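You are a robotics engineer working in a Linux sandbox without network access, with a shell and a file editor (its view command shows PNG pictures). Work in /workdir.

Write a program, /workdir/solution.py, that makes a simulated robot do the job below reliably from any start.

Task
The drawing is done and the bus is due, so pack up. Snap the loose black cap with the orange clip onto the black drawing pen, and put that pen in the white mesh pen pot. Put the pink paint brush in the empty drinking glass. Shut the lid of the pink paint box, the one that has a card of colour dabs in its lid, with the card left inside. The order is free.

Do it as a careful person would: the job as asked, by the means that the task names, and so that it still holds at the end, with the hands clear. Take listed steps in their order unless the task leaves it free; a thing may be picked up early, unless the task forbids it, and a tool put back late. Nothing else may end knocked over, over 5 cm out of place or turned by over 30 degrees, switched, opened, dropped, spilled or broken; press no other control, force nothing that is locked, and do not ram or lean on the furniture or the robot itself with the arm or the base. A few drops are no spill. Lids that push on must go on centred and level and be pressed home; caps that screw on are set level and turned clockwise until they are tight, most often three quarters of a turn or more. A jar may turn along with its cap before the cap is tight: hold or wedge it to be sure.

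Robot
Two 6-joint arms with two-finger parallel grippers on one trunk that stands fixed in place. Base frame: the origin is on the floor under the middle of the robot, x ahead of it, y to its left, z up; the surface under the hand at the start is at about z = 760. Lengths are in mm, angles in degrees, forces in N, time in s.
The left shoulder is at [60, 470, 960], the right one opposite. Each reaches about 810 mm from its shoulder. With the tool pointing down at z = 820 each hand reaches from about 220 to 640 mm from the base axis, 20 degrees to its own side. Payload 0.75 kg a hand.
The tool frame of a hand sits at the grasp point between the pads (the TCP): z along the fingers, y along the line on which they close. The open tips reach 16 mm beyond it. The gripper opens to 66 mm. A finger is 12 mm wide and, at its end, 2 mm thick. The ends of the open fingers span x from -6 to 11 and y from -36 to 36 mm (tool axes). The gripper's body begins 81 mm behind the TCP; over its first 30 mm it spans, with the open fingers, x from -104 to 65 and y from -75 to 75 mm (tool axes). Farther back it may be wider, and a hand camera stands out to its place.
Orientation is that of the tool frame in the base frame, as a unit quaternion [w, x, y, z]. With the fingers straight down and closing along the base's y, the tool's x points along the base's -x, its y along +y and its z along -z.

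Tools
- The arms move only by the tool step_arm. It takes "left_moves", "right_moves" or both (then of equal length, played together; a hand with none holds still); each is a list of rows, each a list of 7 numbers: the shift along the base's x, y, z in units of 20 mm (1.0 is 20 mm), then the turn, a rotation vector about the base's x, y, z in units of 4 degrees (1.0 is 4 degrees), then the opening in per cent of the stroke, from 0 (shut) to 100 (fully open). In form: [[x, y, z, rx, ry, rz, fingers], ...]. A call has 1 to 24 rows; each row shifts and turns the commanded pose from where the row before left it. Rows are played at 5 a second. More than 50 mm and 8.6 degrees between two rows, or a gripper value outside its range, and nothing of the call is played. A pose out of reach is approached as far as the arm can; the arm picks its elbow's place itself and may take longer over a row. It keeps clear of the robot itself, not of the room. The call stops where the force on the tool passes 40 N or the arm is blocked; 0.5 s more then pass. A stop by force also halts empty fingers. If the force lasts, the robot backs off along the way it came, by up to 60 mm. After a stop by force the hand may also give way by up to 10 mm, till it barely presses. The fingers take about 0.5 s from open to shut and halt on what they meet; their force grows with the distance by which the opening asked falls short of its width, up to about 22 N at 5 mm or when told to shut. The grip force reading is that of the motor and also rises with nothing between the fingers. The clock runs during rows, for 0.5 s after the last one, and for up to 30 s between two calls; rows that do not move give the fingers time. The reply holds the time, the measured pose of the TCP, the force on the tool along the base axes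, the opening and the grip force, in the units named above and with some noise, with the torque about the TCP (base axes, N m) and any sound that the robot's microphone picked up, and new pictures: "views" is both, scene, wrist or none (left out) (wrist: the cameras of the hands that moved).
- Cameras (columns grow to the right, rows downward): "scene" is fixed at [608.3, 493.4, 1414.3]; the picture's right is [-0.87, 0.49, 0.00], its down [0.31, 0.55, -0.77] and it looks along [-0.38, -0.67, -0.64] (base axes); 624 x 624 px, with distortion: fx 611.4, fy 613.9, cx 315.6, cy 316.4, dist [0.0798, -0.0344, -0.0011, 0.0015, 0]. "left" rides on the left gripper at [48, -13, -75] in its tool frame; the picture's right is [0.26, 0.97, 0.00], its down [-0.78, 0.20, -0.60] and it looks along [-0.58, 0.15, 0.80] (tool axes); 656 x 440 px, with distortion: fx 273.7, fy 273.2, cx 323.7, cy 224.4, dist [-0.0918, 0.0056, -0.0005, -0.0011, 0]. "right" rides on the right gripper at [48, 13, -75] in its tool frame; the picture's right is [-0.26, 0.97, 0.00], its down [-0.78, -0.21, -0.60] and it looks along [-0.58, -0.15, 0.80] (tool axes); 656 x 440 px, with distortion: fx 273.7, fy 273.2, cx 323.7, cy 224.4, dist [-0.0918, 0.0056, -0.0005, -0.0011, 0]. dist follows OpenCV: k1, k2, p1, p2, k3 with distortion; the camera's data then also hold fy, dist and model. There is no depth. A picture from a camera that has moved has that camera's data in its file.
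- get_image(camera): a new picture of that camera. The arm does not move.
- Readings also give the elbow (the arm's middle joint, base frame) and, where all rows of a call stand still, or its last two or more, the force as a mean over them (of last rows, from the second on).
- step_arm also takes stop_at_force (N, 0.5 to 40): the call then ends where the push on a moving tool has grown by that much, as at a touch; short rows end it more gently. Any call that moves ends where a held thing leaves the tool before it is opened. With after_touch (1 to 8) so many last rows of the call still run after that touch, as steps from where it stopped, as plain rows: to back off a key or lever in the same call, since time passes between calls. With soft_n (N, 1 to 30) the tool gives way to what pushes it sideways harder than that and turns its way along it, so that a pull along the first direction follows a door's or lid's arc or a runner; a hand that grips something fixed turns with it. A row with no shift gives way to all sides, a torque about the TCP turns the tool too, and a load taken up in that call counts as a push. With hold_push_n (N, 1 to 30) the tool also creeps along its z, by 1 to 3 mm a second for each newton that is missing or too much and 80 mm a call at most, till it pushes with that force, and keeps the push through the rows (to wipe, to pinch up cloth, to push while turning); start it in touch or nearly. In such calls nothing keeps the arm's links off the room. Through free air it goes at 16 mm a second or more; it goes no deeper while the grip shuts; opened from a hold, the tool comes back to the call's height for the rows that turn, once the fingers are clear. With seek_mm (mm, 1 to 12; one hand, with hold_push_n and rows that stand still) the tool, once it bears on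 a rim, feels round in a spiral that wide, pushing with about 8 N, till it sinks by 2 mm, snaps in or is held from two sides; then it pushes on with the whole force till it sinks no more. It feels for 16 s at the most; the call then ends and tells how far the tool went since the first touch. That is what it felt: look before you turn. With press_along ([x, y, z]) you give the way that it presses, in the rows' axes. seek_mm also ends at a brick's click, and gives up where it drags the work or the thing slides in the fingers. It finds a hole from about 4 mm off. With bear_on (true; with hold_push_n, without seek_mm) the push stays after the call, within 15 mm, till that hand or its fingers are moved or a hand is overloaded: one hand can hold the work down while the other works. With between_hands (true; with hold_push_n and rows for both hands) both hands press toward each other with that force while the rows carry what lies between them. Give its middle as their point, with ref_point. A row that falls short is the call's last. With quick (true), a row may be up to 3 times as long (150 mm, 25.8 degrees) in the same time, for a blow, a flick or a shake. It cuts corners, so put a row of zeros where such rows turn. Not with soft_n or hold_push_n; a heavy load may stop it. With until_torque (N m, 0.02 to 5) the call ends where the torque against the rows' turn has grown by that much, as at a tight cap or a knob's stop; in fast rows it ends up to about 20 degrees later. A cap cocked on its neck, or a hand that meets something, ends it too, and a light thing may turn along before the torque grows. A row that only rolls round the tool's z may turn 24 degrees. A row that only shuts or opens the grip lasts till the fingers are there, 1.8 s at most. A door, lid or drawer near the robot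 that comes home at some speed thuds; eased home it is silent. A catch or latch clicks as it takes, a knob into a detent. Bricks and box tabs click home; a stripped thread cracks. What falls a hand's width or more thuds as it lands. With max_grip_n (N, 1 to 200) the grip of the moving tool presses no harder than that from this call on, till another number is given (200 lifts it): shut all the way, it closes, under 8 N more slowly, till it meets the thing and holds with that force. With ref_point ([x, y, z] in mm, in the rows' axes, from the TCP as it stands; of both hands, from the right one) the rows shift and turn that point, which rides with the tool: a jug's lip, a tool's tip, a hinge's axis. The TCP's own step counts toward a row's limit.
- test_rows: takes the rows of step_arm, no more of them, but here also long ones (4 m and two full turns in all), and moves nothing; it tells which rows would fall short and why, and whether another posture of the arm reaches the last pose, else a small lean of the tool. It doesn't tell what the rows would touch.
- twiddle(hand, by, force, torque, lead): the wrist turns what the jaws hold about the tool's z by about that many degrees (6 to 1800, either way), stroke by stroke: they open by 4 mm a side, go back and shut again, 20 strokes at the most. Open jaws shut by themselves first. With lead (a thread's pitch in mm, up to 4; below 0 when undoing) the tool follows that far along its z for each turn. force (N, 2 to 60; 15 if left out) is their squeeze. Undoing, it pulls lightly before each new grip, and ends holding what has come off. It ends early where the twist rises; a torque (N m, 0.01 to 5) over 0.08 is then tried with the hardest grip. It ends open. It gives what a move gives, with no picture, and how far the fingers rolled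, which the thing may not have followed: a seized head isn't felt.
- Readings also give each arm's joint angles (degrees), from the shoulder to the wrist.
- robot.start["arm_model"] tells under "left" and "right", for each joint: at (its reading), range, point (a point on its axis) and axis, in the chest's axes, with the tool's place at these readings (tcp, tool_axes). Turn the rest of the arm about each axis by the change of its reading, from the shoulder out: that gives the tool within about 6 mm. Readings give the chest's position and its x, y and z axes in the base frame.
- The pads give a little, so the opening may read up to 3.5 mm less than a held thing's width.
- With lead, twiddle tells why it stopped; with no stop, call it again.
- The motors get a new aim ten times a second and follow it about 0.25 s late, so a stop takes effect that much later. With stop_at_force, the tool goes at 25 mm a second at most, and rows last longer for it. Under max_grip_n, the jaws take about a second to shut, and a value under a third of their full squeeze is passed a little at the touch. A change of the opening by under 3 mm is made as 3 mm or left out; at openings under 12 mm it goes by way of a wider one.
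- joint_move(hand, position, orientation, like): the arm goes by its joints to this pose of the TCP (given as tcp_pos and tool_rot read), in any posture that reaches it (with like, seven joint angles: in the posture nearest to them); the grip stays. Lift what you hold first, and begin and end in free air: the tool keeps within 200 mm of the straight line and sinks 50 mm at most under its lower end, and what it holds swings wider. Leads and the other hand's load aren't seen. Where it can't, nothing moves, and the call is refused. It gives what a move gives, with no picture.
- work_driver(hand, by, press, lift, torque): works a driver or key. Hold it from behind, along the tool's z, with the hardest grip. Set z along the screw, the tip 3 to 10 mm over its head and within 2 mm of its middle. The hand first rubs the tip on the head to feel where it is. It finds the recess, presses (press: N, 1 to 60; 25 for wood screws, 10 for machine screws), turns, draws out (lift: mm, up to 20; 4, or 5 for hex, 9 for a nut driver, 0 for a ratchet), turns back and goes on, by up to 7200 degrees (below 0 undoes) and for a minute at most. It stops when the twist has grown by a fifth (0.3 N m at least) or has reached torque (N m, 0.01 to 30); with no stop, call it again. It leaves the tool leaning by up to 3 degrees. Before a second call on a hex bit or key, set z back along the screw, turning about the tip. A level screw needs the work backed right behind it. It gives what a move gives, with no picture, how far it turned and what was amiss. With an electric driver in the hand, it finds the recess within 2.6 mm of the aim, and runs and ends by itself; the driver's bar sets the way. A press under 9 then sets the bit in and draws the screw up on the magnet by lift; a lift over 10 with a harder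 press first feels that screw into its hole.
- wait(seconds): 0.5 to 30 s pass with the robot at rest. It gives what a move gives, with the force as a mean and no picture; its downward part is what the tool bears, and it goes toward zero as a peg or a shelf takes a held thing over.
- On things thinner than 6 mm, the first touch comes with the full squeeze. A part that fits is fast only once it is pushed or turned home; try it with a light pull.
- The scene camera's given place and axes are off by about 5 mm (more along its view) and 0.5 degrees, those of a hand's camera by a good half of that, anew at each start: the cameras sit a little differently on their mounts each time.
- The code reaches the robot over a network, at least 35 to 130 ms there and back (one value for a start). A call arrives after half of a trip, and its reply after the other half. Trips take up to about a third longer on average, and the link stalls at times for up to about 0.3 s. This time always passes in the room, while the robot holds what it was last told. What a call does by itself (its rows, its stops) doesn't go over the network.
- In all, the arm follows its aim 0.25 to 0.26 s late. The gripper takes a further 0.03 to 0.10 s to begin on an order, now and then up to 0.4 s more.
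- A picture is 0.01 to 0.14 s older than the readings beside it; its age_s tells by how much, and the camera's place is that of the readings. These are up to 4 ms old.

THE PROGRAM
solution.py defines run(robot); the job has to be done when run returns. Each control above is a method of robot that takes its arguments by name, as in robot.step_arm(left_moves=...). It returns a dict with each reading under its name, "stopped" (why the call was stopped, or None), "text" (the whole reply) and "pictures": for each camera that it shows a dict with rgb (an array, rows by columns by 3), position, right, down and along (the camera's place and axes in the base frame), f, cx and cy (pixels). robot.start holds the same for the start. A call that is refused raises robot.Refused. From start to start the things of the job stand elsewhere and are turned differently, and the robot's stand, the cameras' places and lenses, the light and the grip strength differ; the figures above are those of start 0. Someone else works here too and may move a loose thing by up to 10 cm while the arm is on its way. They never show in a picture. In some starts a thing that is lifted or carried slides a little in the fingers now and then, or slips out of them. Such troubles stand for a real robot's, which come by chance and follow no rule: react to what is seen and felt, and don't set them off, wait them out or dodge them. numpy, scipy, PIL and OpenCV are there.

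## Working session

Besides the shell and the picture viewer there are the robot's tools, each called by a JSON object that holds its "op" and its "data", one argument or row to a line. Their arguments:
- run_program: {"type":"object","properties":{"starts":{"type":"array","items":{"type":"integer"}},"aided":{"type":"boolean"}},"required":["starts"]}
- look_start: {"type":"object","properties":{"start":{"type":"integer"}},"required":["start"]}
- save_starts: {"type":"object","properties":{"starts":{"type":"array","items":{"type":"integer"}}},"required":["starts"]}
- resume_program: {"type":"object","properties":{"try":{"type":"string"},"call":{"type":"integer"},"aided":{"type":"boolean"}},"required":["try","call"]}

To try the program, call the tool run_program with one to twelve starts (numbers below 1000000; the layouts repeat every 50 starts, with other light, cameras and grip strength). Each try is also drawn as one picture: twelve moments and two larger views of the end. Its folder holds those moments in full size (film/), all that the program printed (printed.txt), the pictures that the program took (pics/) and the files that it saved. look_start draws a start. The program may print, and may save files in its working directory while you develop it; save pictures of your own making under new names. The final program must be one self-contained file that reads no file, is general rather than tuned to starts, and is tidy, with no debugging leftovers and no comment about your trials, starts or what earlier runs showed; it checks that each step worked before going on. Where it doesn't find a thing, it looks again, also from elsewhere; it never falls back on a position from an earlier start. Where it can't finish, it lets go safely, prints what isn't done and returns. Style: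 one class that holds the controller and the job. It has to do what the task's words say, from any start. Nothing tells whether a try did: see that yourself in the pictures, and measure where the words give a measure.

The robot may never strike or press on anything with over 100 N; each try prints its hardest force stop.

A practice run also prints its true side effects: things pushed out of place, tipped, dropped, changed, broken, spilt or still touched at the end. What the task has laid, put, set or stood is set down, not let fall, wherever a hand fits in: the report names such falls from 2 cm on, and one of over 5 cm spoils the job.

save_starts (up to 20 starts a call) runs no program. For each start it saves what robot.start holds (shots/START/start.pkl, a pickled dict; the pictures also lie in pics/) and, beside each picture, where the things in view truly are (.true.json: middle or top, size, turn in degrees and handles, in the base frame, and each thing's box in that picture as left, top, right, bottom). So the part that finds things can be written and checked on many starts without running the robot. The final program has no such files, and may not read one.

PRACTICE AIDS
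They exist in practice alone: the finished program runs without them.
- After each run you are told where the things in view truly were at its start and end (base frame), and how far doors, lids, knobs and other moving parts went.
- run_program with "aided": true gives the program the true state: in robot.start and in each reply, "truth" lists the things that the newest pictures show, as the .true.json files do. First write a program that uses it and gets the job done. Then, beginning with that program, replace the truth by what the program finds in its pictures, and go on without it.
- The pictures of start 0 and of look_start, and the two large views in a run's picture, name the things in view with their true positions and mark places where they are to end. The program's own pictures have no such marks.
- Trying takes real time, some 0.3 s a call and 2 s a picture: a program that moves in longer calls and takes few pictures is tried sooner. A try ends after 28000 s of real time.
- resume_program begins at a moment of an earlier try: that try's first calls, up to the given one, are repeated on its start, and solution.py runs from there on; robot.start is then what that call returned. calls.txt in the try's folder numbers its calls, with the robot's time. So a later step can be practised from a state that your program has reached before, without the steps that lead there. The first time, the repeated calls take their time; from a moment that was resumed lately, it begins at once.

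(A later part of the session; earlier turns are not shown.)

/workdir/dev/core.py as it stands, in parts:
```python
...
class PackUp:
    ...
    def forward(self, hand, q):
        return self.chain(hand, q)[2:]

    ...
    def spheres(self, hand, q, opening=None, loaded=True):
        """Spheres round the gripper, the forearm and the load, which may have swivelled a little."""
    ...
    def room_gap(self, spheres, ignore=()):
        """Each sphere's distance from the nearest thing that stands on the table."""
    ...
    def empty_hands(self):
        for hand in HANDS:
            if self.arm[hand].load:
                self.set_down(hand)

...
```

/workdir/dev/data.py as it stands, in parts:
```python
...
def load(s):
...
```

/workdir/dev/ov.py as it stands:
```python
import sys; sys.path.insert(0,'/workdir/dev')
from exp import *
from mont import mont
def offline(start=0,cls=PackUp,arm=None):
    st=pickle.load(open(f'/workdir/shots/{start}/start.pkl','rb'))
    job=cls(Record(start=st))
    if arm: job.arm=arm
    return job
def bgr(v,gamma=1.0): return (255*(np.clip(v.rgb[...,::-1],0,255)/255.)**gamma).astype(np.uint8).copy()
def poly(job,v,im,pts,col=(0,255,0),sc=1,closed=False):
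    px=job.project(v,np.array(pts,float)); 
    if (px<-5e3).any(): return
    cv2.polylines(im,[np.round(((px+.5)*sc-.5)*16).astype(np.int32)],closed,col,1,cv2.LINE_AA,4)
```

```bash
cd /workdir && cut -c1-200 runs/030_start2/out.txt; echo =====; cut -c1-200 runs/030_start16/out.txt
```

```text
62 t116 box [397.06 229.58 760.  ] -0.4 113.5
95 t166 stock pot 0.36 glass 0.37 brush 0.63 pen 0.28 cap 0.30
95 t166 DONE take_stock
state saved at call 95 t 166.4
99 t181   watcher [('right', 319, 32)]
99 t181     box seen [ 0.2 -0.4  0. ] 0.1 14 pans
103 t188     box seen [0.1 0.3 0. ] 0.1 15 pans
  [call 111 t 206.1 ] heard: click
113 t208 DONE shut_lid
state saved at call 113 t 208.3
125 t230     check pot False lll here 0.27 seen 0.9 around 0.27 seen 0.9
125 t230 found cap 0.39 err [2.1 1.4 0.5] tilt 0/0 3 views
135 t249     check pot False lll here 0.32 seen 2.3 around 0.32 seen 2.3
135 t249     check glass False lll here 0.25 seen 1.8 around 0.27 seen 0.3
135 t249 found pen 0.23 err [1.6 1.1 0. ] tilt 90/90 3 views
135 t249   pick pen left [ 0.5  1.   0.8 -0.2 -0.3] score 32 [ 35.  47.  77.  30.  46. 104.]
139 t255   hover moved False 0.34 [-0.5 -2.4  0. ]
141 t259     grip left 8.4 tip z 1.8
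143 t261   picked along 106.3 off 5.2 slant 115.4 width 8.4
143 t261   meeting (91, array([395., -27., 838., 110., 122., -42.,  12.]))
156 t309   inspect pen 19.3 3 | was along 106.3 off 5.2 slant 115.4 err [ 1.7  2.2 -0.4] tilt 58/58 | now along 106.9 off 5.7 slant 114.8 err [ 1.9  1.7 -0.1] tilt 58/58
166 t324   pick cap left [0.1 0.  1.  0.  1. ] score 29 [ 51.  44.  77. -12.  71. 138.]
173 t346   hover moved False 0.36 [-1.7 -0.5  0. ]
178 t352     grip left 10.9 tip z 15.2
180 t354   picked along 23.9 off 0.1 slant 163.7 width 10.9
180 t354   meeting None
180 t354   set down left cap
184 t385   let go left cap [760.0, 797.0] err [ 1.9 -0.8 -0.4] tilt 0/1
187 t388   set down right pen
190 t403   let go right pen [765.0, 778.0] err [ 1.  -0.   0.1] tilt 85/89
193 t407 TROUBLE cap_pen : Trouble('the hands cannot meet to cap the pen')
205 t428     check pot False lll here 0.21 seen 2.3 around 0.21 seen 2.3
205 t428     check glass False lll here 0.20 seen 1.0 around 0.20 seen 0.2
205 t428 found cap 0.32 err [ 0.3 -0.6  0.5] tilt 0/0 3 views
217 t458     check pot False lll here 0.16 seen 0.7 around 0.19 seen 0.8
217 t458     check glass True lll here 0.13 seen 2.0 around 0.16 seen 0.2
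229 t482 found glass 0.39 [4.2 1.1] 3 views
229 t482   pick pen right [ 0.1  0.2  0.3 -0.  -0.4] score 29 [ 52.  50.  71.  24.  31. -41.]
235 t493   hover moved False 0.39 [-0.2  0.8  0. ]
237 t496     grip right 8.5 tip z 3.7
238 t497     ~ MOVED pen [-1.  3.  0.] to [413.0, 64.0, 765.0] 90
239 t499   picked along 53.3 off 6.4 slant 57.1 width 8.5
239 t499   pick cap left [0.3 0.8 0.9 0.1 0.2] score 38 [ 42.  33.  98.  23.  38. -64.]
245 t512   hover moved False 0.25 [ 1.4 -0.3  0. ]
252 t519     grip left 10.8 tip z 15.2
254 t521   picked along 23.9 off -0.4 slant 162.0 width 10.8
254 t521   meeting (82, array([ 391.,   42.,  785., -122.,  173.,   37.,   -1.]))
267 t568   inspect pen 6.8 3 | was along 53.3 off 6.4 slant 57.1 err [0.3 0.  1.2] tilt 6/7 | now along 54.7 off 7.1 slant 57.8 err [0.9 0.4 2.4] tilt 7/7
  [call 274 t 592.5 ] the left tool went since the first touch: [0.0, -3.5, -11.8] | stopped in row 2 (left hand): it sank and bears again, or is held from two sides; the commanded pose is now the mea
274 t592     push 12 4 [ 1.  -0.5 28.9]
275 t595     push 12 None [ 1.  -0.  29.6]
  [call 276 t 597.6 ] heard: snap
276 t598     push 17 None [ 1.3  0.2 30.1]
278 t601 DONE cap_pen
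state saved at call 278 t 600.9
280 t604     ~ SLID pen left [-54.8   4.4 -12.4] down is [ 0.5 -0.   0.9]
292 t625 found pot 0.49 [ 0.3 -0.2] 3 views
292 t625   plan_stow left (45, array([ 134.,   17., -177.]))
292 t625   plan_stow left (45, array([157.,  17., 180.]))
296 t646   watcher [('right', 212, 50)]
302 t655     check pot False rl here 0.48 seen 1.7 around 0.48 seen 1.7
302 t655   inspect capped pen 1.2 2 | was along 13.1 off -0.4 slant -18.0 err [-32.4  16.6 -42. ] tilt 17/77 | now along 14.5 off 0.4 slant 38.9 err [ 3.6  1.1 -1.5] tilt 74/77
302 t655   plan_stow left None
302 t655 TROUBLE stow capped pen pot : Trouble('the capped pen has turned in the fingers')
314 t684 found pot 0.46 [1.8 1.3] 3 views
314 t684   plan_stow left (45, array([112.,  17., -10.]))
314 t684   plan_stow left (45, array([136.,  17.,  49.]))
318 t704   watcher [('right', 265, 48)]
320 t713     ~ SLID cap left [-1.7  3.5 -1.2] down is [-0.8 -0.2  0.6]
324 t716     check pot False rl here 0.33 seen 1.0 around 0.33 seen 1.0
324 t716   inspect capped pen 6.1 2 | was along 14.5 off 0.4 slant 38.9 err [ 2.5  1.3 -2.3] tilt 17/15 | now along 16.3 off 4.0 slant 41.6 err [ 3.1  1.7 -0.5] tilt 15/15
324 t716   plan_stow left (44, array([134.,  15.,  43.]))
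325 t717     ~ SLID pen left [-0.7  3.7 -1.4] down is [-0.8 -0.2  0.6]
330 t725     check pot False rl here 0.44 seen 1.0 around 0.45 seen 1.0
330 t725   let go left capped pen [764.0, 889.0] err [3.2 0.9 0.2] tilt 15/14
333 t729     ~ MOVED pen [10. -6. -5.] to [544.0, 15.0, 819.0] 34
333 t729     ~ MOVED cap [ 2. -2. -9.] to [519.0, 32.0, 865.0] 34
337 t731   stands in True -1.00
337 t731 DONE stow capped pen pot
state saved at call 337 t 730.8
349 t753 found glass 0.42 [4.2 1.1] 3 views
360 t777     check glass True rrr here 0.10 seen 1.4 around 0.19 seen 0.2
372 t804 found glass 0.42 [ 2.7 -0.4] 3 views
372 t804   pick brush right [ 0.3  0.   0.  -8.7 -0.7] score 24 [ 54.  50.  66. -11.  59.   7.]
377 t818   hover moved False 0.43 [0.7 1.6 0. ]
379 t822     grip right 5.7 tip z 1.5
381 t824   picked along 120.3 off 7.6 slant 84.8 width 5.7
381 t824   plan_stow right (45, array([76., 17.,  3.]))
386 t838   watcher [('left', 263, 40)]
392 t847     check glass False lr here 0.36 seen 1.0 around 0.36 seen 1.0
392 t847   inspect brush 16.8 2 | was along 120.3 off 7.6 slant 84.8 err [2.6 0.5 1.1] tilt 73/74 | now along 120.7 off 7.8 slant 85.6 err [2.6 1.  0.6] tilt 74/74
392 t847   plan_stow right (45, array([72., 17.,  8.]))
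399 t857     check glass False lr here 0.20 seen 1.3 around 0.30 seen 0.3
399 t857   let go right brush [770.0, 954.0] err [ 2.3  0.8 -0. ] tilt 73/74
406 t862   stands in True -1.00
406 t862 DONE stow brush glass
state saved at call 406 t 862.5
=====
64 t119 box [452.32 278.68 760.  ] -0.8 113.5
95 t166 stock pot 0.44 glass 0.38 brush 0.53 pen 0.23 cap 0.29
95 t166 DONE take_stock
state saved at call 95 t 165.8
99 t181   watcher [('right', 352, 32)]
99 t181     box seen [0.7 0.7 0. ] -0.2 17 pans
103 t188     box seen [-0.8 -0.7  0. ] 0.3 15 pans
  [call 110 t 205.0 ] heard: click
112 t208 DONE shut_lid
state saved at call 112 t 207.6
124 t232     check pot False lll here 0.30 seen 1.1 around 0.30 seen 1.1
124 t232 found cap 0.31 err [0.5 1.  0.5] tilt 0/0 3 views
135 t260     check pot False lll here 0.33 seen 2.0 around 0.33 seen 2.0
135 t260 found pen 0.30 err [1.2 0.2 0. ] tilt 90/90 3 views
135 t260   pick pen left [ 0.   1.   0.7 -7.2 -0.3] score 30 [ 29.  46.  75.  23.  43. 102.]
140 t268   hover moved False 0.33 [ 0.2 -1.8  0. ]
142 t272     grip left 8.4 tip z 2.6
144 t274   picked along 109.5 off 5.6 slant 111.9 width 8.4
144 t274   meeting (94, array([443.,  -9., 807., 107., 106., -46.,  28.]))
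157 t320   inspect pen 14.1 3 | was along 109.5 off 5.6 slant 111.9 err [1.  1.1 0.9] tilt 73/73 | now along 109.3 off 7.7 slant 110.9 err [2.  1.1 0.1] tilt 73/73
172 t338   pick cap left [ 0.3  0.7  1.  -0.   0.7] score 30 [ 42.  44.  75. -12.  72. 140.]
180 t358   hover moved False 0.35 [0.6 1.1 0. ]
184 t363     grip left 10.8 tip z 15.5
186 t365   picked along 24.1 off -0.7 slant 165.7 width 10.8
186 t365   meeting None
186 t365   set down left cap
190 t386   let go left cap [760.0, 797.0] err [ 1.8  0.7 -0.4] tilt 0/0
193 t389   set down right pen
196 t404   let go right pen [765.0, 777.0] err [1.7 0.8 1.2] tilt 89/90
199 t408 TROUBLE cap_pen : Trouble('the hands cannot meet to cap the pen')
211 t435 found cap 0.30 err [1.3 0.9 0.5] tilt 0/0 3 views
221 t456     check pot False lll here 0.21 seen 1.4 around 0.20 seen 1.4
221 t456 found pen 0.22 err [ 1.2 -2.3  0. ] tilt 90/90 3 views
221 t456   pick pen right [ 0.1  0.   0.2 -0.1 -0.9] score 29 [ 47.  52.  69.  32.  34. -54.]
227 t469   hover moved False 0.36 [-0.1  2.4  0. ]
229 t473     grip right 8.6 tip z 4.7
231 t475   picked along 53.6 off 7.4 slant 56.5 width 8.6
231 t475   pick cap left [ 0.2  0.2  0.8 -0.1  0.7] score 34 [ 45.  44.  76. -20.  69. 123.]
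237 t486   hover moved False 0.23 [ 1.8 -0.3  0. ]
243 t492     grip left 10.8 tip z 15.4
245 t494   picked along 24.1 off -0.6 slant 160.5 width 10.8
245 t494   meeting (82, array([442.,  11., 785., -75., 171.,  84.,  -2.]))
253 t531     ~ SLID cap left [-0.2 -3.8  0.9] down is [ 0.8 -0.4  0.3]
257 t533   inspect pen 1.6 3 | was along 53.6 off 7.4 slant 56.5 err [ 1.5 -0.8  3.3] tilt 9/9 | now along 53.5 off 8.0 slant 57.7 err [ 1.8 -0.7  3. ] tilt 9/9
  [call 266 t 555.4 ] the left tool went since the first touch: [3.1, -7.8, -16.5] | stopped in row 2 (left hand): it sank and bears again, or is held from two sides; the commanded pose is now the mea
266 t555     push 12 4 [-0.7  1.7 11. ]
  [call 267 t 573.2 ] the left tool went since the first touch: [-2.5, 1.7, -0.7]
267 t573     push 12 4 [-2.2  1.  11.1]
  [call 268 t 586.3 ] the left tool went since the first touch: [7.8, -3.7, -18.8] | stopped in row 2 (left hand): it sank and bears again, or is held from two sides; the commanded pose is now the mea
268 t586     ~ SLID pen right [-1.2 -3.2 -2.3] down is [-0.8 -0.1  0.6]
268 t586     push 17 4 [ 3.1 -0.1 30. ]
269 t589     push 23 None [ 5.5  3.6 30.8]
272 t594   set down left cap
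273 t602     ~ MOVED brush [-23. -35.   1.] to [398.0, -108.0, 764.0] 49
275 t609   let go left cap [761.0, 799.0] err [ 1.2 -0.8 -2.1] tilt 0/3
278 t613     ~ MOVED brush [-2. -2. -1.] to [396.0, -110.0, 763.0] 60
278 t613 TROUBLE cap_pen : Trouble('the cap did not snap on')
291 t638     check pot False lll here 0.13 seen 0.5 around 0.21 seen 0.5
291 t638     check glass True lll here 0.11 seen 2.0 around 0.18 seen 0.5
292 t643     ~ MOVED brush [-3. -3.  0.] to [393.0, -113.0, 763.0] 60
303 t667 found glass 0.39 [ 3.5 -0.8] 3 views
303 t667   pick cap left [0.1 0.5 0.8 0.  0.7] score 38 [ 33.  33.  97.  25.  39. -69.]
309 t686   hover moved False 0.18 [-0.3  0.2  0. ]
311 t689     grip left 10.8 tip z 15.6
313 t691   picked along 23.9 off -0.3 slant 160.1 width 10.8
313 t691   meeting (85, array([ 446.,   53.,  791., -168.,  180.,  -73.,   -1.]))
325 t732   inspect pen 4.8 3 | was along 53.5 off 8.0 slant 57.7 err [1.6 0.6 3.1] tilt 0/6 | now along 53.7 off 8.6 slant 63.9 err [1.6 0.  2.5] tilt 6/6
  [call 335 t 753.0 ] the left tool went since the first touch: [1.3, -4.0, -14.7] | stopped in row 2 (left hand): it sank and bears again, or is held from two sides; the commanded pose is now the mea
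335 t753     push 12 4 [ 0.2  1.4 27.8]
336 t756     push 12 None [-0.1  1.6 28.4]
  [call 337 t 758.2 ] heard: snap
337 t758     push 17 None [-0.6  1.9 29.3]
339 t761 DONE cap_pen
state saved at call 339 t 761.4
341 t767     ~ SLID pen left [-56.    2.  -13.4] down is [0.5 0.1 0.9]
341 t767     ~ SLID cap left [ 3.7 -0.5 -4.3] down is [0.5 0.1 0.9]
354 t795 found pot 0.42 [ 2.  -0.9] 3 views
354 t795   plan_stow left (45, array([139.,  17., 180.]))
354 t795   plan_stow left (45, array([ 129.,   17., -180.]))
359 t816   watcher [('right', 225, 37)]
365 t828     check pot False rl here 0.38 seen 1.6 around 0.39 seen 1.6
365 t828   inspect capped pen 2.6 2 | was along 13.1 off -0.3 slant -19.9 err [-17.   26.1 -45.2] tilt 17/80 | now along 18.5 off -0.1 slant 5.6 err [ -4.6  10.6 -28.1] tilt 42/80
365 t828   plan_stow left None
365 t828 TROUBLE stow capped pen pot : Trouble('the capped pen has turned in the fingers')
367 t836     ~ SLID pen left [-6.  -1.2 -7.5] down is [ 0.6 -0.   0.8]
379 t864 found pot 0.43 [2.  0.6] 3 views
379 t864   plan_stow left (30, array([156.,  22.,   2.]))
379 t864   plan_stow left (30, array([147.,  22.,  14.]))
383 t880   watcher [('right', 274, 31)]
385 t889     ~ SLID pen left [-1.1  3.8 -0.7] down is [-0.5 -0.1  0.9]
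385 t889     ~ SLID cap left [0.4 3.5 0.5] down is [-0.5 -0.1  0.9]
389 t891     check pot False rl here 0.35 seen 1.7 around 0.36 seen 1.7
389 t891   inspect capped pen 1.0 2 | was along 18.5 off -0.1 slant 5.6 err [ 35.9 -11.7  -6. ] tilt 22/28 | now along 17.2 off 1.4 slant 48.0 err [-0.5  0.9 -7.6] tilt 22/28
389 t891   plan_stow left (40, array([154.,  19.,  19.]))
395 t902     check pot False rl here 0.30 seen 1.0 around 0.31 seen 1.0
395 t902   let go left capped pen [769.0, 896.0] err [ 4.5 -1.1 -7.3] tilt 19/13
402 t908   stands in True -1.00
402 t908 DONE stow capped pen pot
state saved at call 402 t 908.5
416 t946 found glass 0.41 [ 2.  -0.8] 3 views
427 t972     check glass True rrr here 0.13 seen 1.0 around 0.17 seen 0.1
439 t997 found glass 0.36 [ 3.5 -0.8] 3 views
449 t1016     check glass False rrr here 0.16 seen 0.6 around 0.23 seen 0.7
449 t1016 found brush 0.66 err [ 3.  -2.   0.8] tilt 0/60 3 views
449 t1016   pick brush right [ 0.8  0.5  0.5 -0.   0.9] score 37 [  39.   44.   79.   14.   61. -114.]
453 t1022   hover moved False 0.31 [-1.7  1.4  0. ]
455 t1026     grip right 6.0 tip z 1.9
457 t1028   picked along 123.6 off 7.0 slant -102.7 width 6.0
457 t1028   plan_stow right (45, array([ -18.,   17., -167.]))
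462 t1042   watcher [('left', 279, 25)]
468 t1053     check glass False lr here 0.30 seen 1.0 around 0.30 seen 1.0
468 t1053   inspect brush 6.6 2 | was along 123.6 off 7.0 slant -102.7 err [ 2.7 -0.7  1.6] tilt 73/85 | now along 124.1 off 9.3 slant -102.2 err [ 4.4 -0.8  0.5] tilt 72/85
468 t1053   plan_stow right (45, array([ -26.,   17., -165.]))
474 t1062     check glass False lr here 0.32 seen 0.5 around 0.32 seen 0.5
474 t1062   let go right brush [770.0, 955.0] err [ 3.8 -1.2  0.4] tilt 73/85
481 t1068   stands in True -1.00
481 t1068 DONE stow brush glass
state saved at call 481 t 1068.4
```

```bash
cd /workdir && sed -n 272,286p runs/030_start2/calls.txt | cut -c1-260; echo; sed -n 168,180p runs/030_start0/calls.txt | cut -c1-260; ls runs/030_start2
```

```text
272 584.6 s step_arm
273 586.4 s step_arm
274 592.5 s step_arm
275 595.0 s step_arm
276 597.6 s step_arm
277 598.9 s step_arm
278 600.9 s step_arm
279 602.2 s joint_move
280 604.4 s step_arm
281 605.3 s joint_move
282 607.8 s step_arm
283 608.8 s step_arm
284 609.8 s wait
285 609.8 s get_image
286 615.3 s step_arm

168 345.9 s step_arm
169 347.5 s step_arm
170 354.4 s step_arm
171 355.1 s joint_move
172 355.9 s joint_move
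173 356.7 s step_arm
174 357.6 s step_arm
175 359.6 s step_arm
176 362.0 s step_arm
177 366.3 s step_arm
178 368.2 s step_arm
179 369.2 s wait
180 369.3 s get_image
calls.txt
cap_pen.state
film
film.png
out.txt
pics
printed.txt
shut_lid.state
solution.py
stowbrushglass.state
stowcappedpenpot.state
take_stock.state
v01_find_cap.pkl
v02_find_pen.pkl
v03_hover_pen.pkl
v04_inspect_pen.pkl
v05_hover_cap.pkl
v06_find_cap.pkl
v07_find_glass.pkl
v08_hover_pen.pkl
v09_hover_cap.pkl
v10_inspect_pen.pkl
v11_find_pot.pkl
v12_inspect_cappedpen.pkl
v13_find_pot.pkl
v14_inspect_cappedpen.pkl
v15_in_pot.pkl
v16_find_glass.pkl
v17_find_glass.pkl
v18_hover_brush.pkl
v19_inspect_brush.pkl
v20_in_glass.pkl
```

```bash
cd /workdir && sed -n 264,280p runs/030_start16/calls.txt | tr '\n' ';'; echo; sed -n 492,500p runs/030_start0/calls.txt| tr '\n' ';'; echo; ls runs/030_start0/pics | tail -22 | tr '\n' ' '; ls runs/030_start0/film; cat dev/show.py dev/mont.py
```

```text
264 544.8 s step_arm;265 546.3 s step_arm;266 555.4 s step_arm;267 573.2 s step_arm;268 586.3 s step_arm;269 588.9 s step_arm;270 589.8 s joint_move;271 590.5 s joint_move;272 594.3 s step_arm;273 602.5 s step_arm;274 606.5 s step_arm;275 608.9 s step_arm;276 609.8 s step_arm;277 610.6 s step_arm;278 612.6 s step_arm;279 614.2 s step_arm;280 616.1 s step_arm;
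492 1199.9 s step_arm;493 1200.9 s wait;494 1201.0 s get_image;495 1203.4 s step_arm;496 1204.2 s step_arm;497 1205.0 s joint_move;498 1206.3 s step_arm;499 1207.8 s step_arm;500 1212.5 s step_arm;
587_right.json 587_right.png 591_right.json 591_right.png 594_right.json 594_right.png 601_right.json 601_right.png 611_left.json 611_left.png 614_left.json 614_left.png 616_right.json 616_right.png 623_left.json 623_left.png 625_right.json 625_right.png 630_left.json 630_left.png 632_right.json 632_right.png 00_0s.png
01_37s.png
02_95s.png
03_138s.png
04_205s.png
05_291s.png
06_477s.png
07_682s.png
08_846s.png
09_989s.png
10_1226s.png
11_1384s.png
"""show.py out.png scale file.pkl...: the kept views with the fitted rod and the mask's edge drawn in"""
from ov import *
from trial import unpack
def draw(job,v,rods,sc=1,gamma=0.7):
    im=bgr(v,gamma)
    if sc!=1: im=cv2.resize(im,None,fx=sc,fy=sc,interpolation=cv2.INTER_CUBIC)
    m=cv2.resize(v.maps[...,SEEN].astype(np.uint8),None,fx=sc,fy=sc,interpolation=0)
    im[cv2.morphologyEx(m,cv2.MORPH_GRADIENT,np.ones((2,2)))>0]=(255,120,0)
    for rod,col in rods:
        k=RODS[rod.name]; st,r=k.profile; a=rod.axes[:,2]; ac=unit(np.cross(a,rod.end-v.place))
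        for side in (-1,1): poly(job,v,im,[rod.end+s*a+side*(q+0.0)*ac for s,q in zip(st,r)],col,sc)
        poly(job,v,im,[rod.end-2*ac,rod.end+2*ac],col,sc)
    return im
if __name__=='__main__':
    job=offline(0); ims=[]
    for f in sys.argv[3:]:
        d=pickle.load(open(f,'rb'))
        for v in d['views'][-3:]:
            v=unpack(v); ims.append(draw(job,v,[(d[k],c) for k,c in (('rod',(0,255,0)),) if k in d]))
    cv2.imwrite(sys.argv[1],mont(ims,3 if len(ims)>4 else 2,float(sys.argv[2])))
import sys, numpy as np, cv2
def mont(imgs, cols, scale=1.0, labels=None):
    ims=[]
    for i,im in enumerate(imgs):
        if isinstance(im,str): im=cv2.imread(im)
        im=cv2.resize(im,None,fx=scale,fy=scale,interpolation=cv2.INTER_AREA if scale<1 else cv2.INTER_CUBIC)
        if im.ndim==2: im=cv2.cvtColor(im,cv2.COLOR_GRAY2BGR)
        if labels: cv2.putText(im,str(labels[i]),(4,18),cv2.FONT_HERSHEY_SIMPLEX,0.6,(0,255,0),2)
        ims.append(im)
    h=max(i.shape[0] for i in ims); w=max(i.shape[1] for i in ims)
    rows=(len(ims)+cols-1)//cols
    out=np.zeros((rows*h,cols*w,3),np.uint8)
    for k,im in enumerate(ims):
        r,c=divmod(k,cols); out[r*h:r*h+im.shape[0],c*w:c*w+im.shape[1]]=im
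    return out
if __name__=='__main__':
    out=sys.argv[1]; cols=int(sys.argv[2]); sc=float(sys.argv[3]); fs=sys.argv[4:]
    cv2.imwrite(out,mont(fs,cols,sc,[f.split('/')[-1][:-4] for f in fs]))
```

View /workdir/runs/030_start0/film.png

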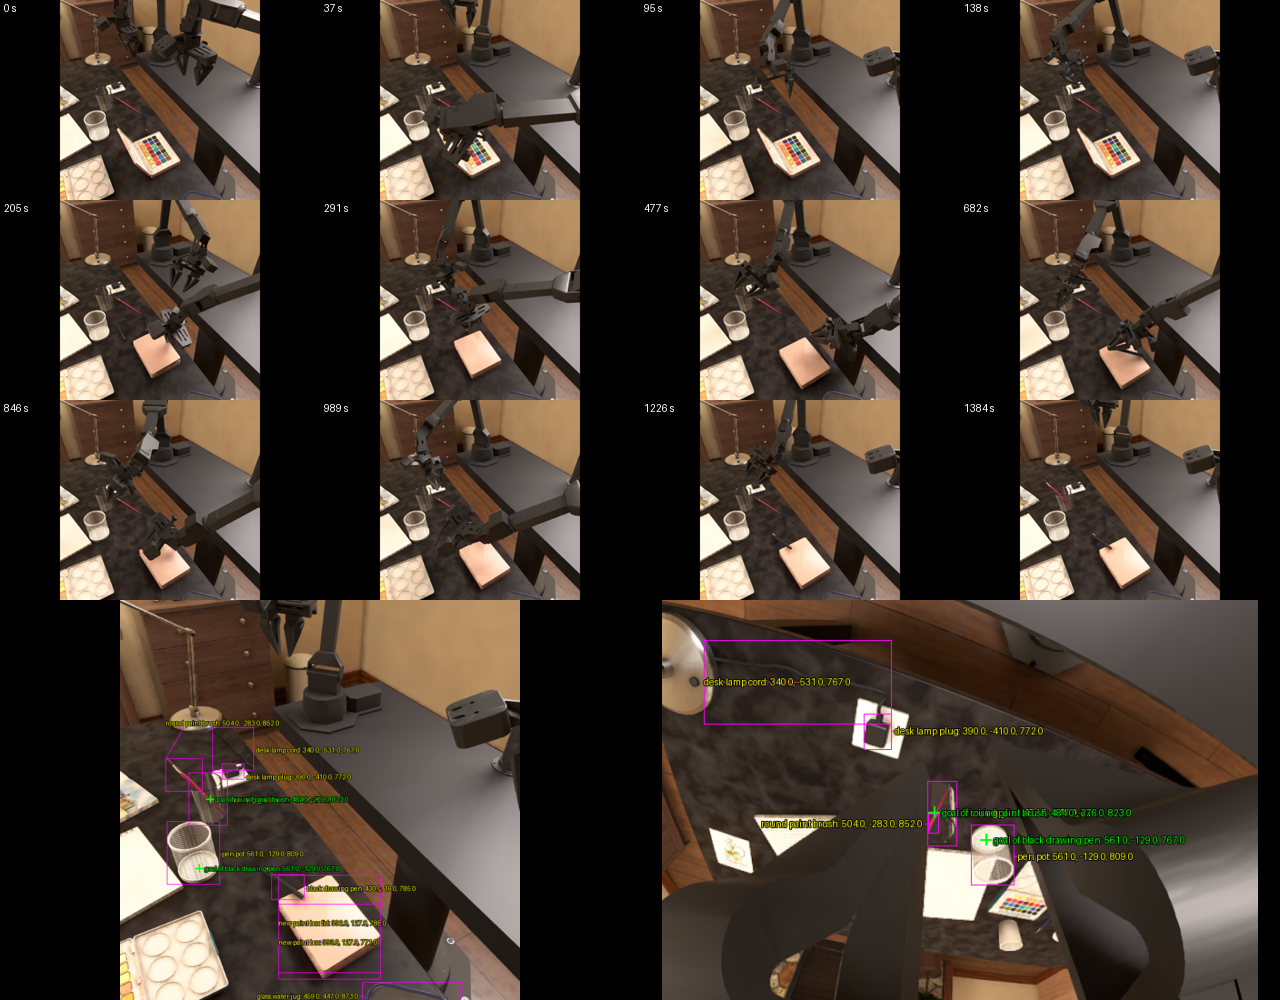

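```bash
cd /workdir/dev && export OMP_NUM_THREADS=1 && cat > /tmp/a.py <<'EOF'
import sys; sys.path.insert(0,'/workdir/dev')
from ov import *
import json
st=pickle.load(open('/workdir/runs/030_start0/empty_hands.state','rb'))
job=offline(0); vars(job).update(st)
q=np.array([15,24,125,60,32,-153.])
print(job.forward('right',q))
s=job.spheres('right',q,24,False); print(np.c_[s,s[:,2]-s[:,3]-TABLE,job.room_gap(s,['brush'])].round(0))
print(job.rods['brush'],job.vessels)
EOF
python3 /tmp/a.py; cd ../runs/030_start0; ls pics | awk -F_ '$1>520 && $1<560' | grep png | tr '\n' ' '
```

```text
(array([ 395.94, -285.01,  779.41]), array([[ 0.45, -0.89,  0.08],
       [-0.79, -0.35,  0.5 ],
       [-0.41, -0.29, -0.86]]))
[[ 387. -286.  766.    6.    0.   55.]
 [ 384. -292.  775.   10.    5.   54.]
 [ 380. -300.  788.   14.   14.   56.]
 [ 374. -309.  803.   19.   24.   59.]
 [ 368. -322.  820.   25.   35.   63.]
 [ 408. -277.  773.    6.    7.   33.]
 [ 409. -282.  783.   10.   13.   28.]
 [ 410. -288.  798.   14.   24.   24.]
 [ 412. -294.  815.   19.   36.   19.]
 [ 414. -304.  835.   25.   50.   13.]
 [ 438. -301.  884.   16.  108.    9.]
 [ 410. -312.  875.   16.   99.   30.]
 [ 383. -323.  866.   16.   90.   58.]
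 [ 355. -334.  858.   16.   82.   88.]
 [ 328. -345.  849.   16.   73.  118.]
 [ 449. -320.  874.   16.   98.    5.]
 [ 421. -331.  865.   16.   89.   30.]
 [ 394. -342.  857.   16.   81.   59.]
 [ 366. -353.  848.   16.   72.   88.]
 [ 338. -364.  839.   16.   63.  117.]
 [ 423. -357.  830.   15.   55.   49.]
 [ 400. -366.  822.   15.   47.   71.]
 [ 353. -284.  912.   37.  115.   69.]
 [ 383. -346.  894.   42.   92.   48.]
 [ 380. -379.  944.   44.  140.   91.]
 [ 231. -424. 1210.   40.  410.  224.]
 [ 261. -416. 1158.   40.  358.  180.]
 [ 290. -408. 1107.   40.  307.  146.]
 [ 320. -400. 1055.   40.  255.  127.]
 [ 350. -392. 1004.   40.  204.  127.]]
namespace(name='brush', end=array([ 357.23, -159.3 ,  763.8 ]), axes=array([[ 0.  ,  0.94,  0.35],
       [-0.  ,  0.35, -0.94],
       [-1.  ,  0.  ,  0.  ]]), score=np.float64(0.6119817697822179), sure=False) {'pot': namespace(place=array([ 561.55, -128.89,  760.  ]), score=np.float32(0.5423916), seen=np.float32(2.860783)), 'glass': namespace(place=array([ 485.05, -275.89,  760.  ]), score=np.float32(0.39332822), seen=np.float32(3.0868235))}
524_right.png 527_right.png 532_right.png 536_right.png 541_right.png 545_right.png 550_right.png 559_right.png 
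```

```bash
cd /workdir/dev && export OMP_NUM_THREADS=1 && ls ../runs/030_start0/*brush*; python3 show.py ../view/a.png 1 ../runs/030_start0/v*hover_brush.pkl $(ls ../runs/030_start0/v*find_brush.pkl | head -1); grep -n "hardest" ../runs/0*/out.txt | head -5; grep -h "force on the tool passed" ../runs/0*/out.txt | cut -c1-150 | tail -20
```

```text
../runs/030_start0/stowbrushglass.state
../runs/030_start0/v23_find_brush.pkl
../runs/030_start0/v24_hover_brush.pkl
../runs/030_start0/v27_hover_brush.pkl
../runs/030_start0/v28_inspect_brush.pkl
../runs/005_start0/out.txt:45:stops so far: 1, the hardest at 43 N
../runs/006_start0/out.txt:2:  [call 18 t 40.1 ] the left forearm leant on something, up to 37 N | hardest press of base, trunk or arm so far: 37 N
../runs/006_start0/out.txt:3:  [call 20 t 41.2 ] the left forearm leant on something, up to 37 N | hardest press of base, trunk or arm so far: 37 N
../runs/006_start0/out.txt:4:  [call 21 t 44.3 ] the left forearm leant on something, up to 37 N | hardest press of base, trunk or arm so far: 37 N
../runs/006_start0/out.txt:5:  [call 23 t 45.4 ] hardest press of base, trunk or arm so far: 37 N
right  lag [-14.  -20.8  21.7] [ 36.84 -34.21  28.71] dq [  -8.09  -11.08   41.64  145.59  -19.01 -180.92] F [-0.4, -0.6, 0.3] t 113.0 stopped in row 
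  [call 52 t 99.0 ] hardest press of base, trunk or arm so far: 37 N | stopped in row 3 (right hand): the force on the tool passed its limit at 40 N (
  [call 25 t 158.8 ] stopped in row 1 (left hand): the force on the tool passed its limit at 40 N (the readings are from after the stop); the commande
  [call 83 t 354.4 ] stopped in row 4 (right hand): the force on the tool passed its limit at 40 N (the readings are from after the stop); the command
  [call 62 t 307.5 ] stopped in row 5 (left hand): the force on the tool passed its limit at 54 N (the readings are from after the stop); the commande
  [call 246 t 489.6 ] stopped in row 16 (right hand): the force on the tool passed its limit at 40 N (the readings are from after the stop); the comma
  [call 234 t 468.4 ] stopped in row 8 (left hand): the force on the tool passed its limit at 40 N (the readings are from after the stop); the command
  [call 264 t 558.0 ] stopped in row 3 (left hand): the force on the tool passed its limit at 40 N (the readings are from after the stop); the command
  [call 496 t 1204.2 ] stopped in row 1 (right hand): the force on the tool passed its limit at 58 N (the readings are from after the stop); the comma
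```

View /workdir/view/a.png

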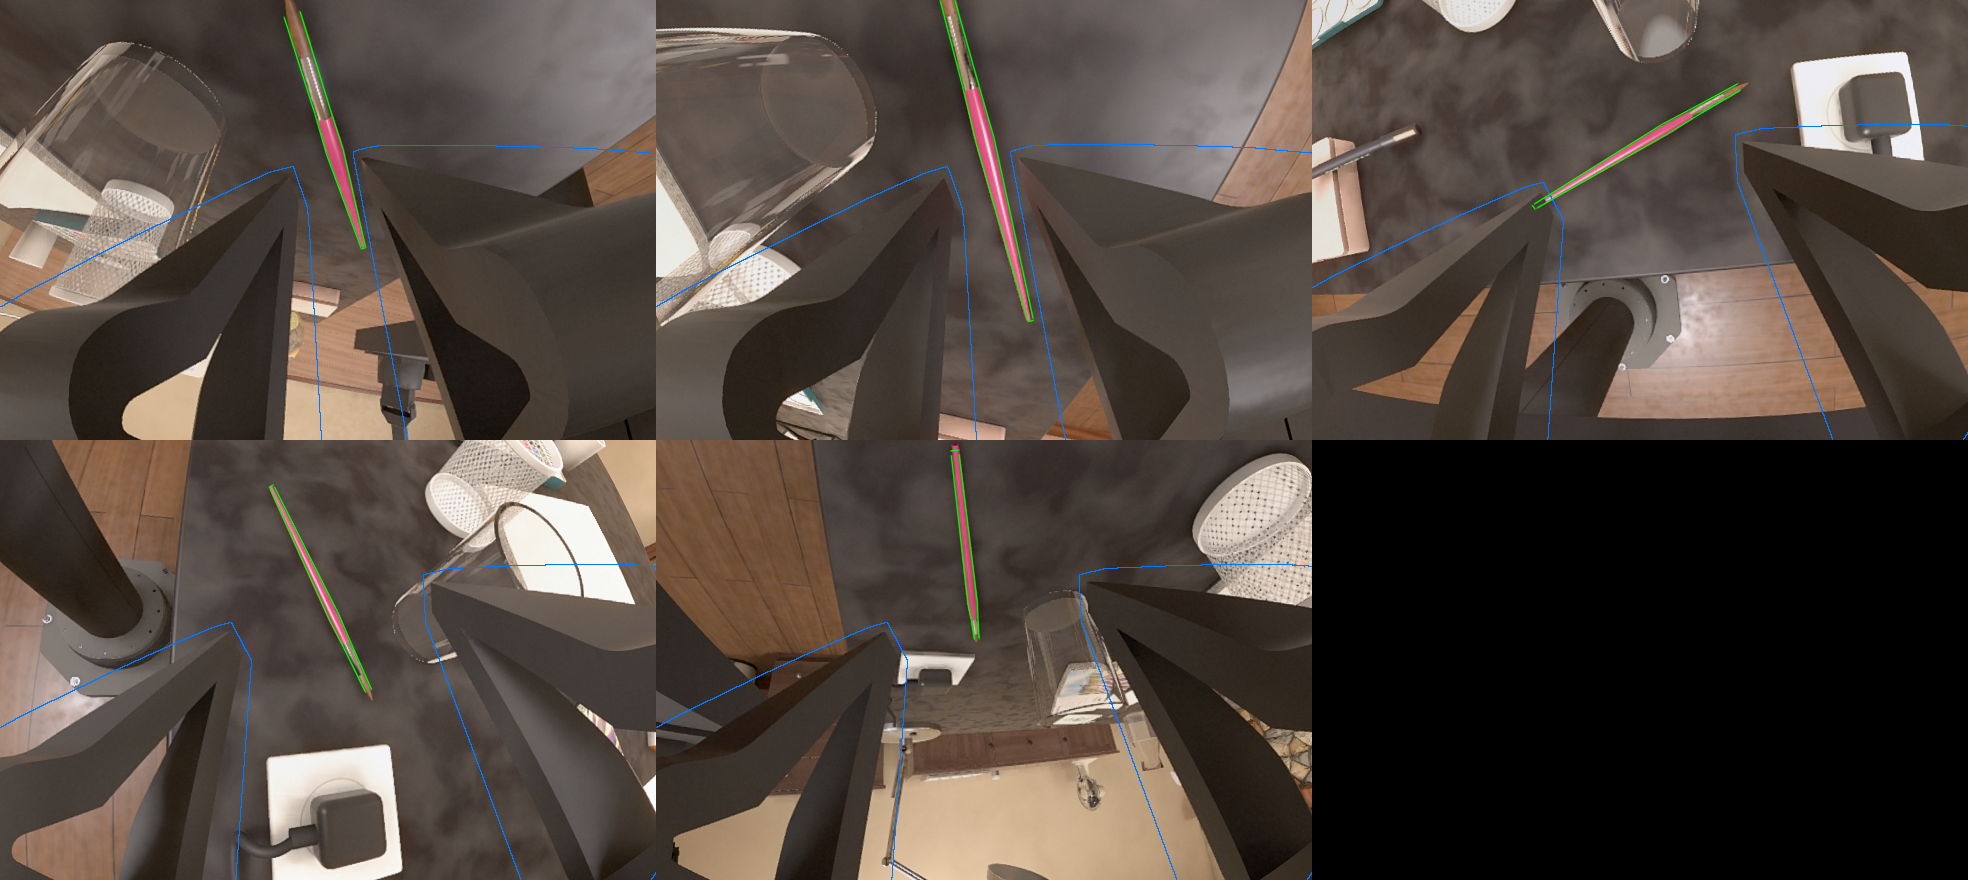

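```bash
cd /workdir/dev && export OMP_NUM_THREADS=1 && python3 show.py ../view/a.png 0.9 ../runs/030_start2/v*inspect_cappedpen.pkl ../runs/030_start16/v*inspect_cappedpen.pkl ../runs/030_start16/v*inspect_pen.pkl; ls ../runs/030_start16/v*inspect*; cat t6.py
```

```text
../runs/030_start16/v04_inspect_pen.pkl
../runs/030_start16/v10_inspect_pen.pkl
../runs/030_start16/v13_inspect_pen.pkl
../runs/030_start16/v15_inspect_cappedpen.pkl
../runs/030_start16/v17_inspect_cappedpen.pkl
../runs/030_start16/v23_inspect_brush.pkl
from ov import *
from trial import unpack
import glob
job=offline(0)
for f in sorted(glob.glob(sys.argv[1])):
    d=pickle.load(open(f,'rb')); views=[unpack(v) for v in d['views']]; tcp,ax=d['pose']; b=d['before']
    load=d.get('load') or job.as_load(b,tcp,ax)
    r=job.fit_load(load,tcp,ax,views); c,yaw,tilt=d['truth'][r.name]
    def e(r):
        m=r.end+r.axes[:,2]*73 if r.name=='capped pen' else job.middle(r)
        t=angle_between(r.axes[:,2],Z); t=min(t,180-t); t=90-t if r.name=='brush' else t
        return '%s tilt %+.0f'%(np.round(ax.T@(m-c),1),t-min(tilt,180-tilt))
    print(f.split('runs/')[1][:-4],len(views),'prior',e(Record(name=r.name,end=tcp+ax@load.end,axes=ax@load.axes)),'fit',e(r),'%.1f'%r.score)
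```

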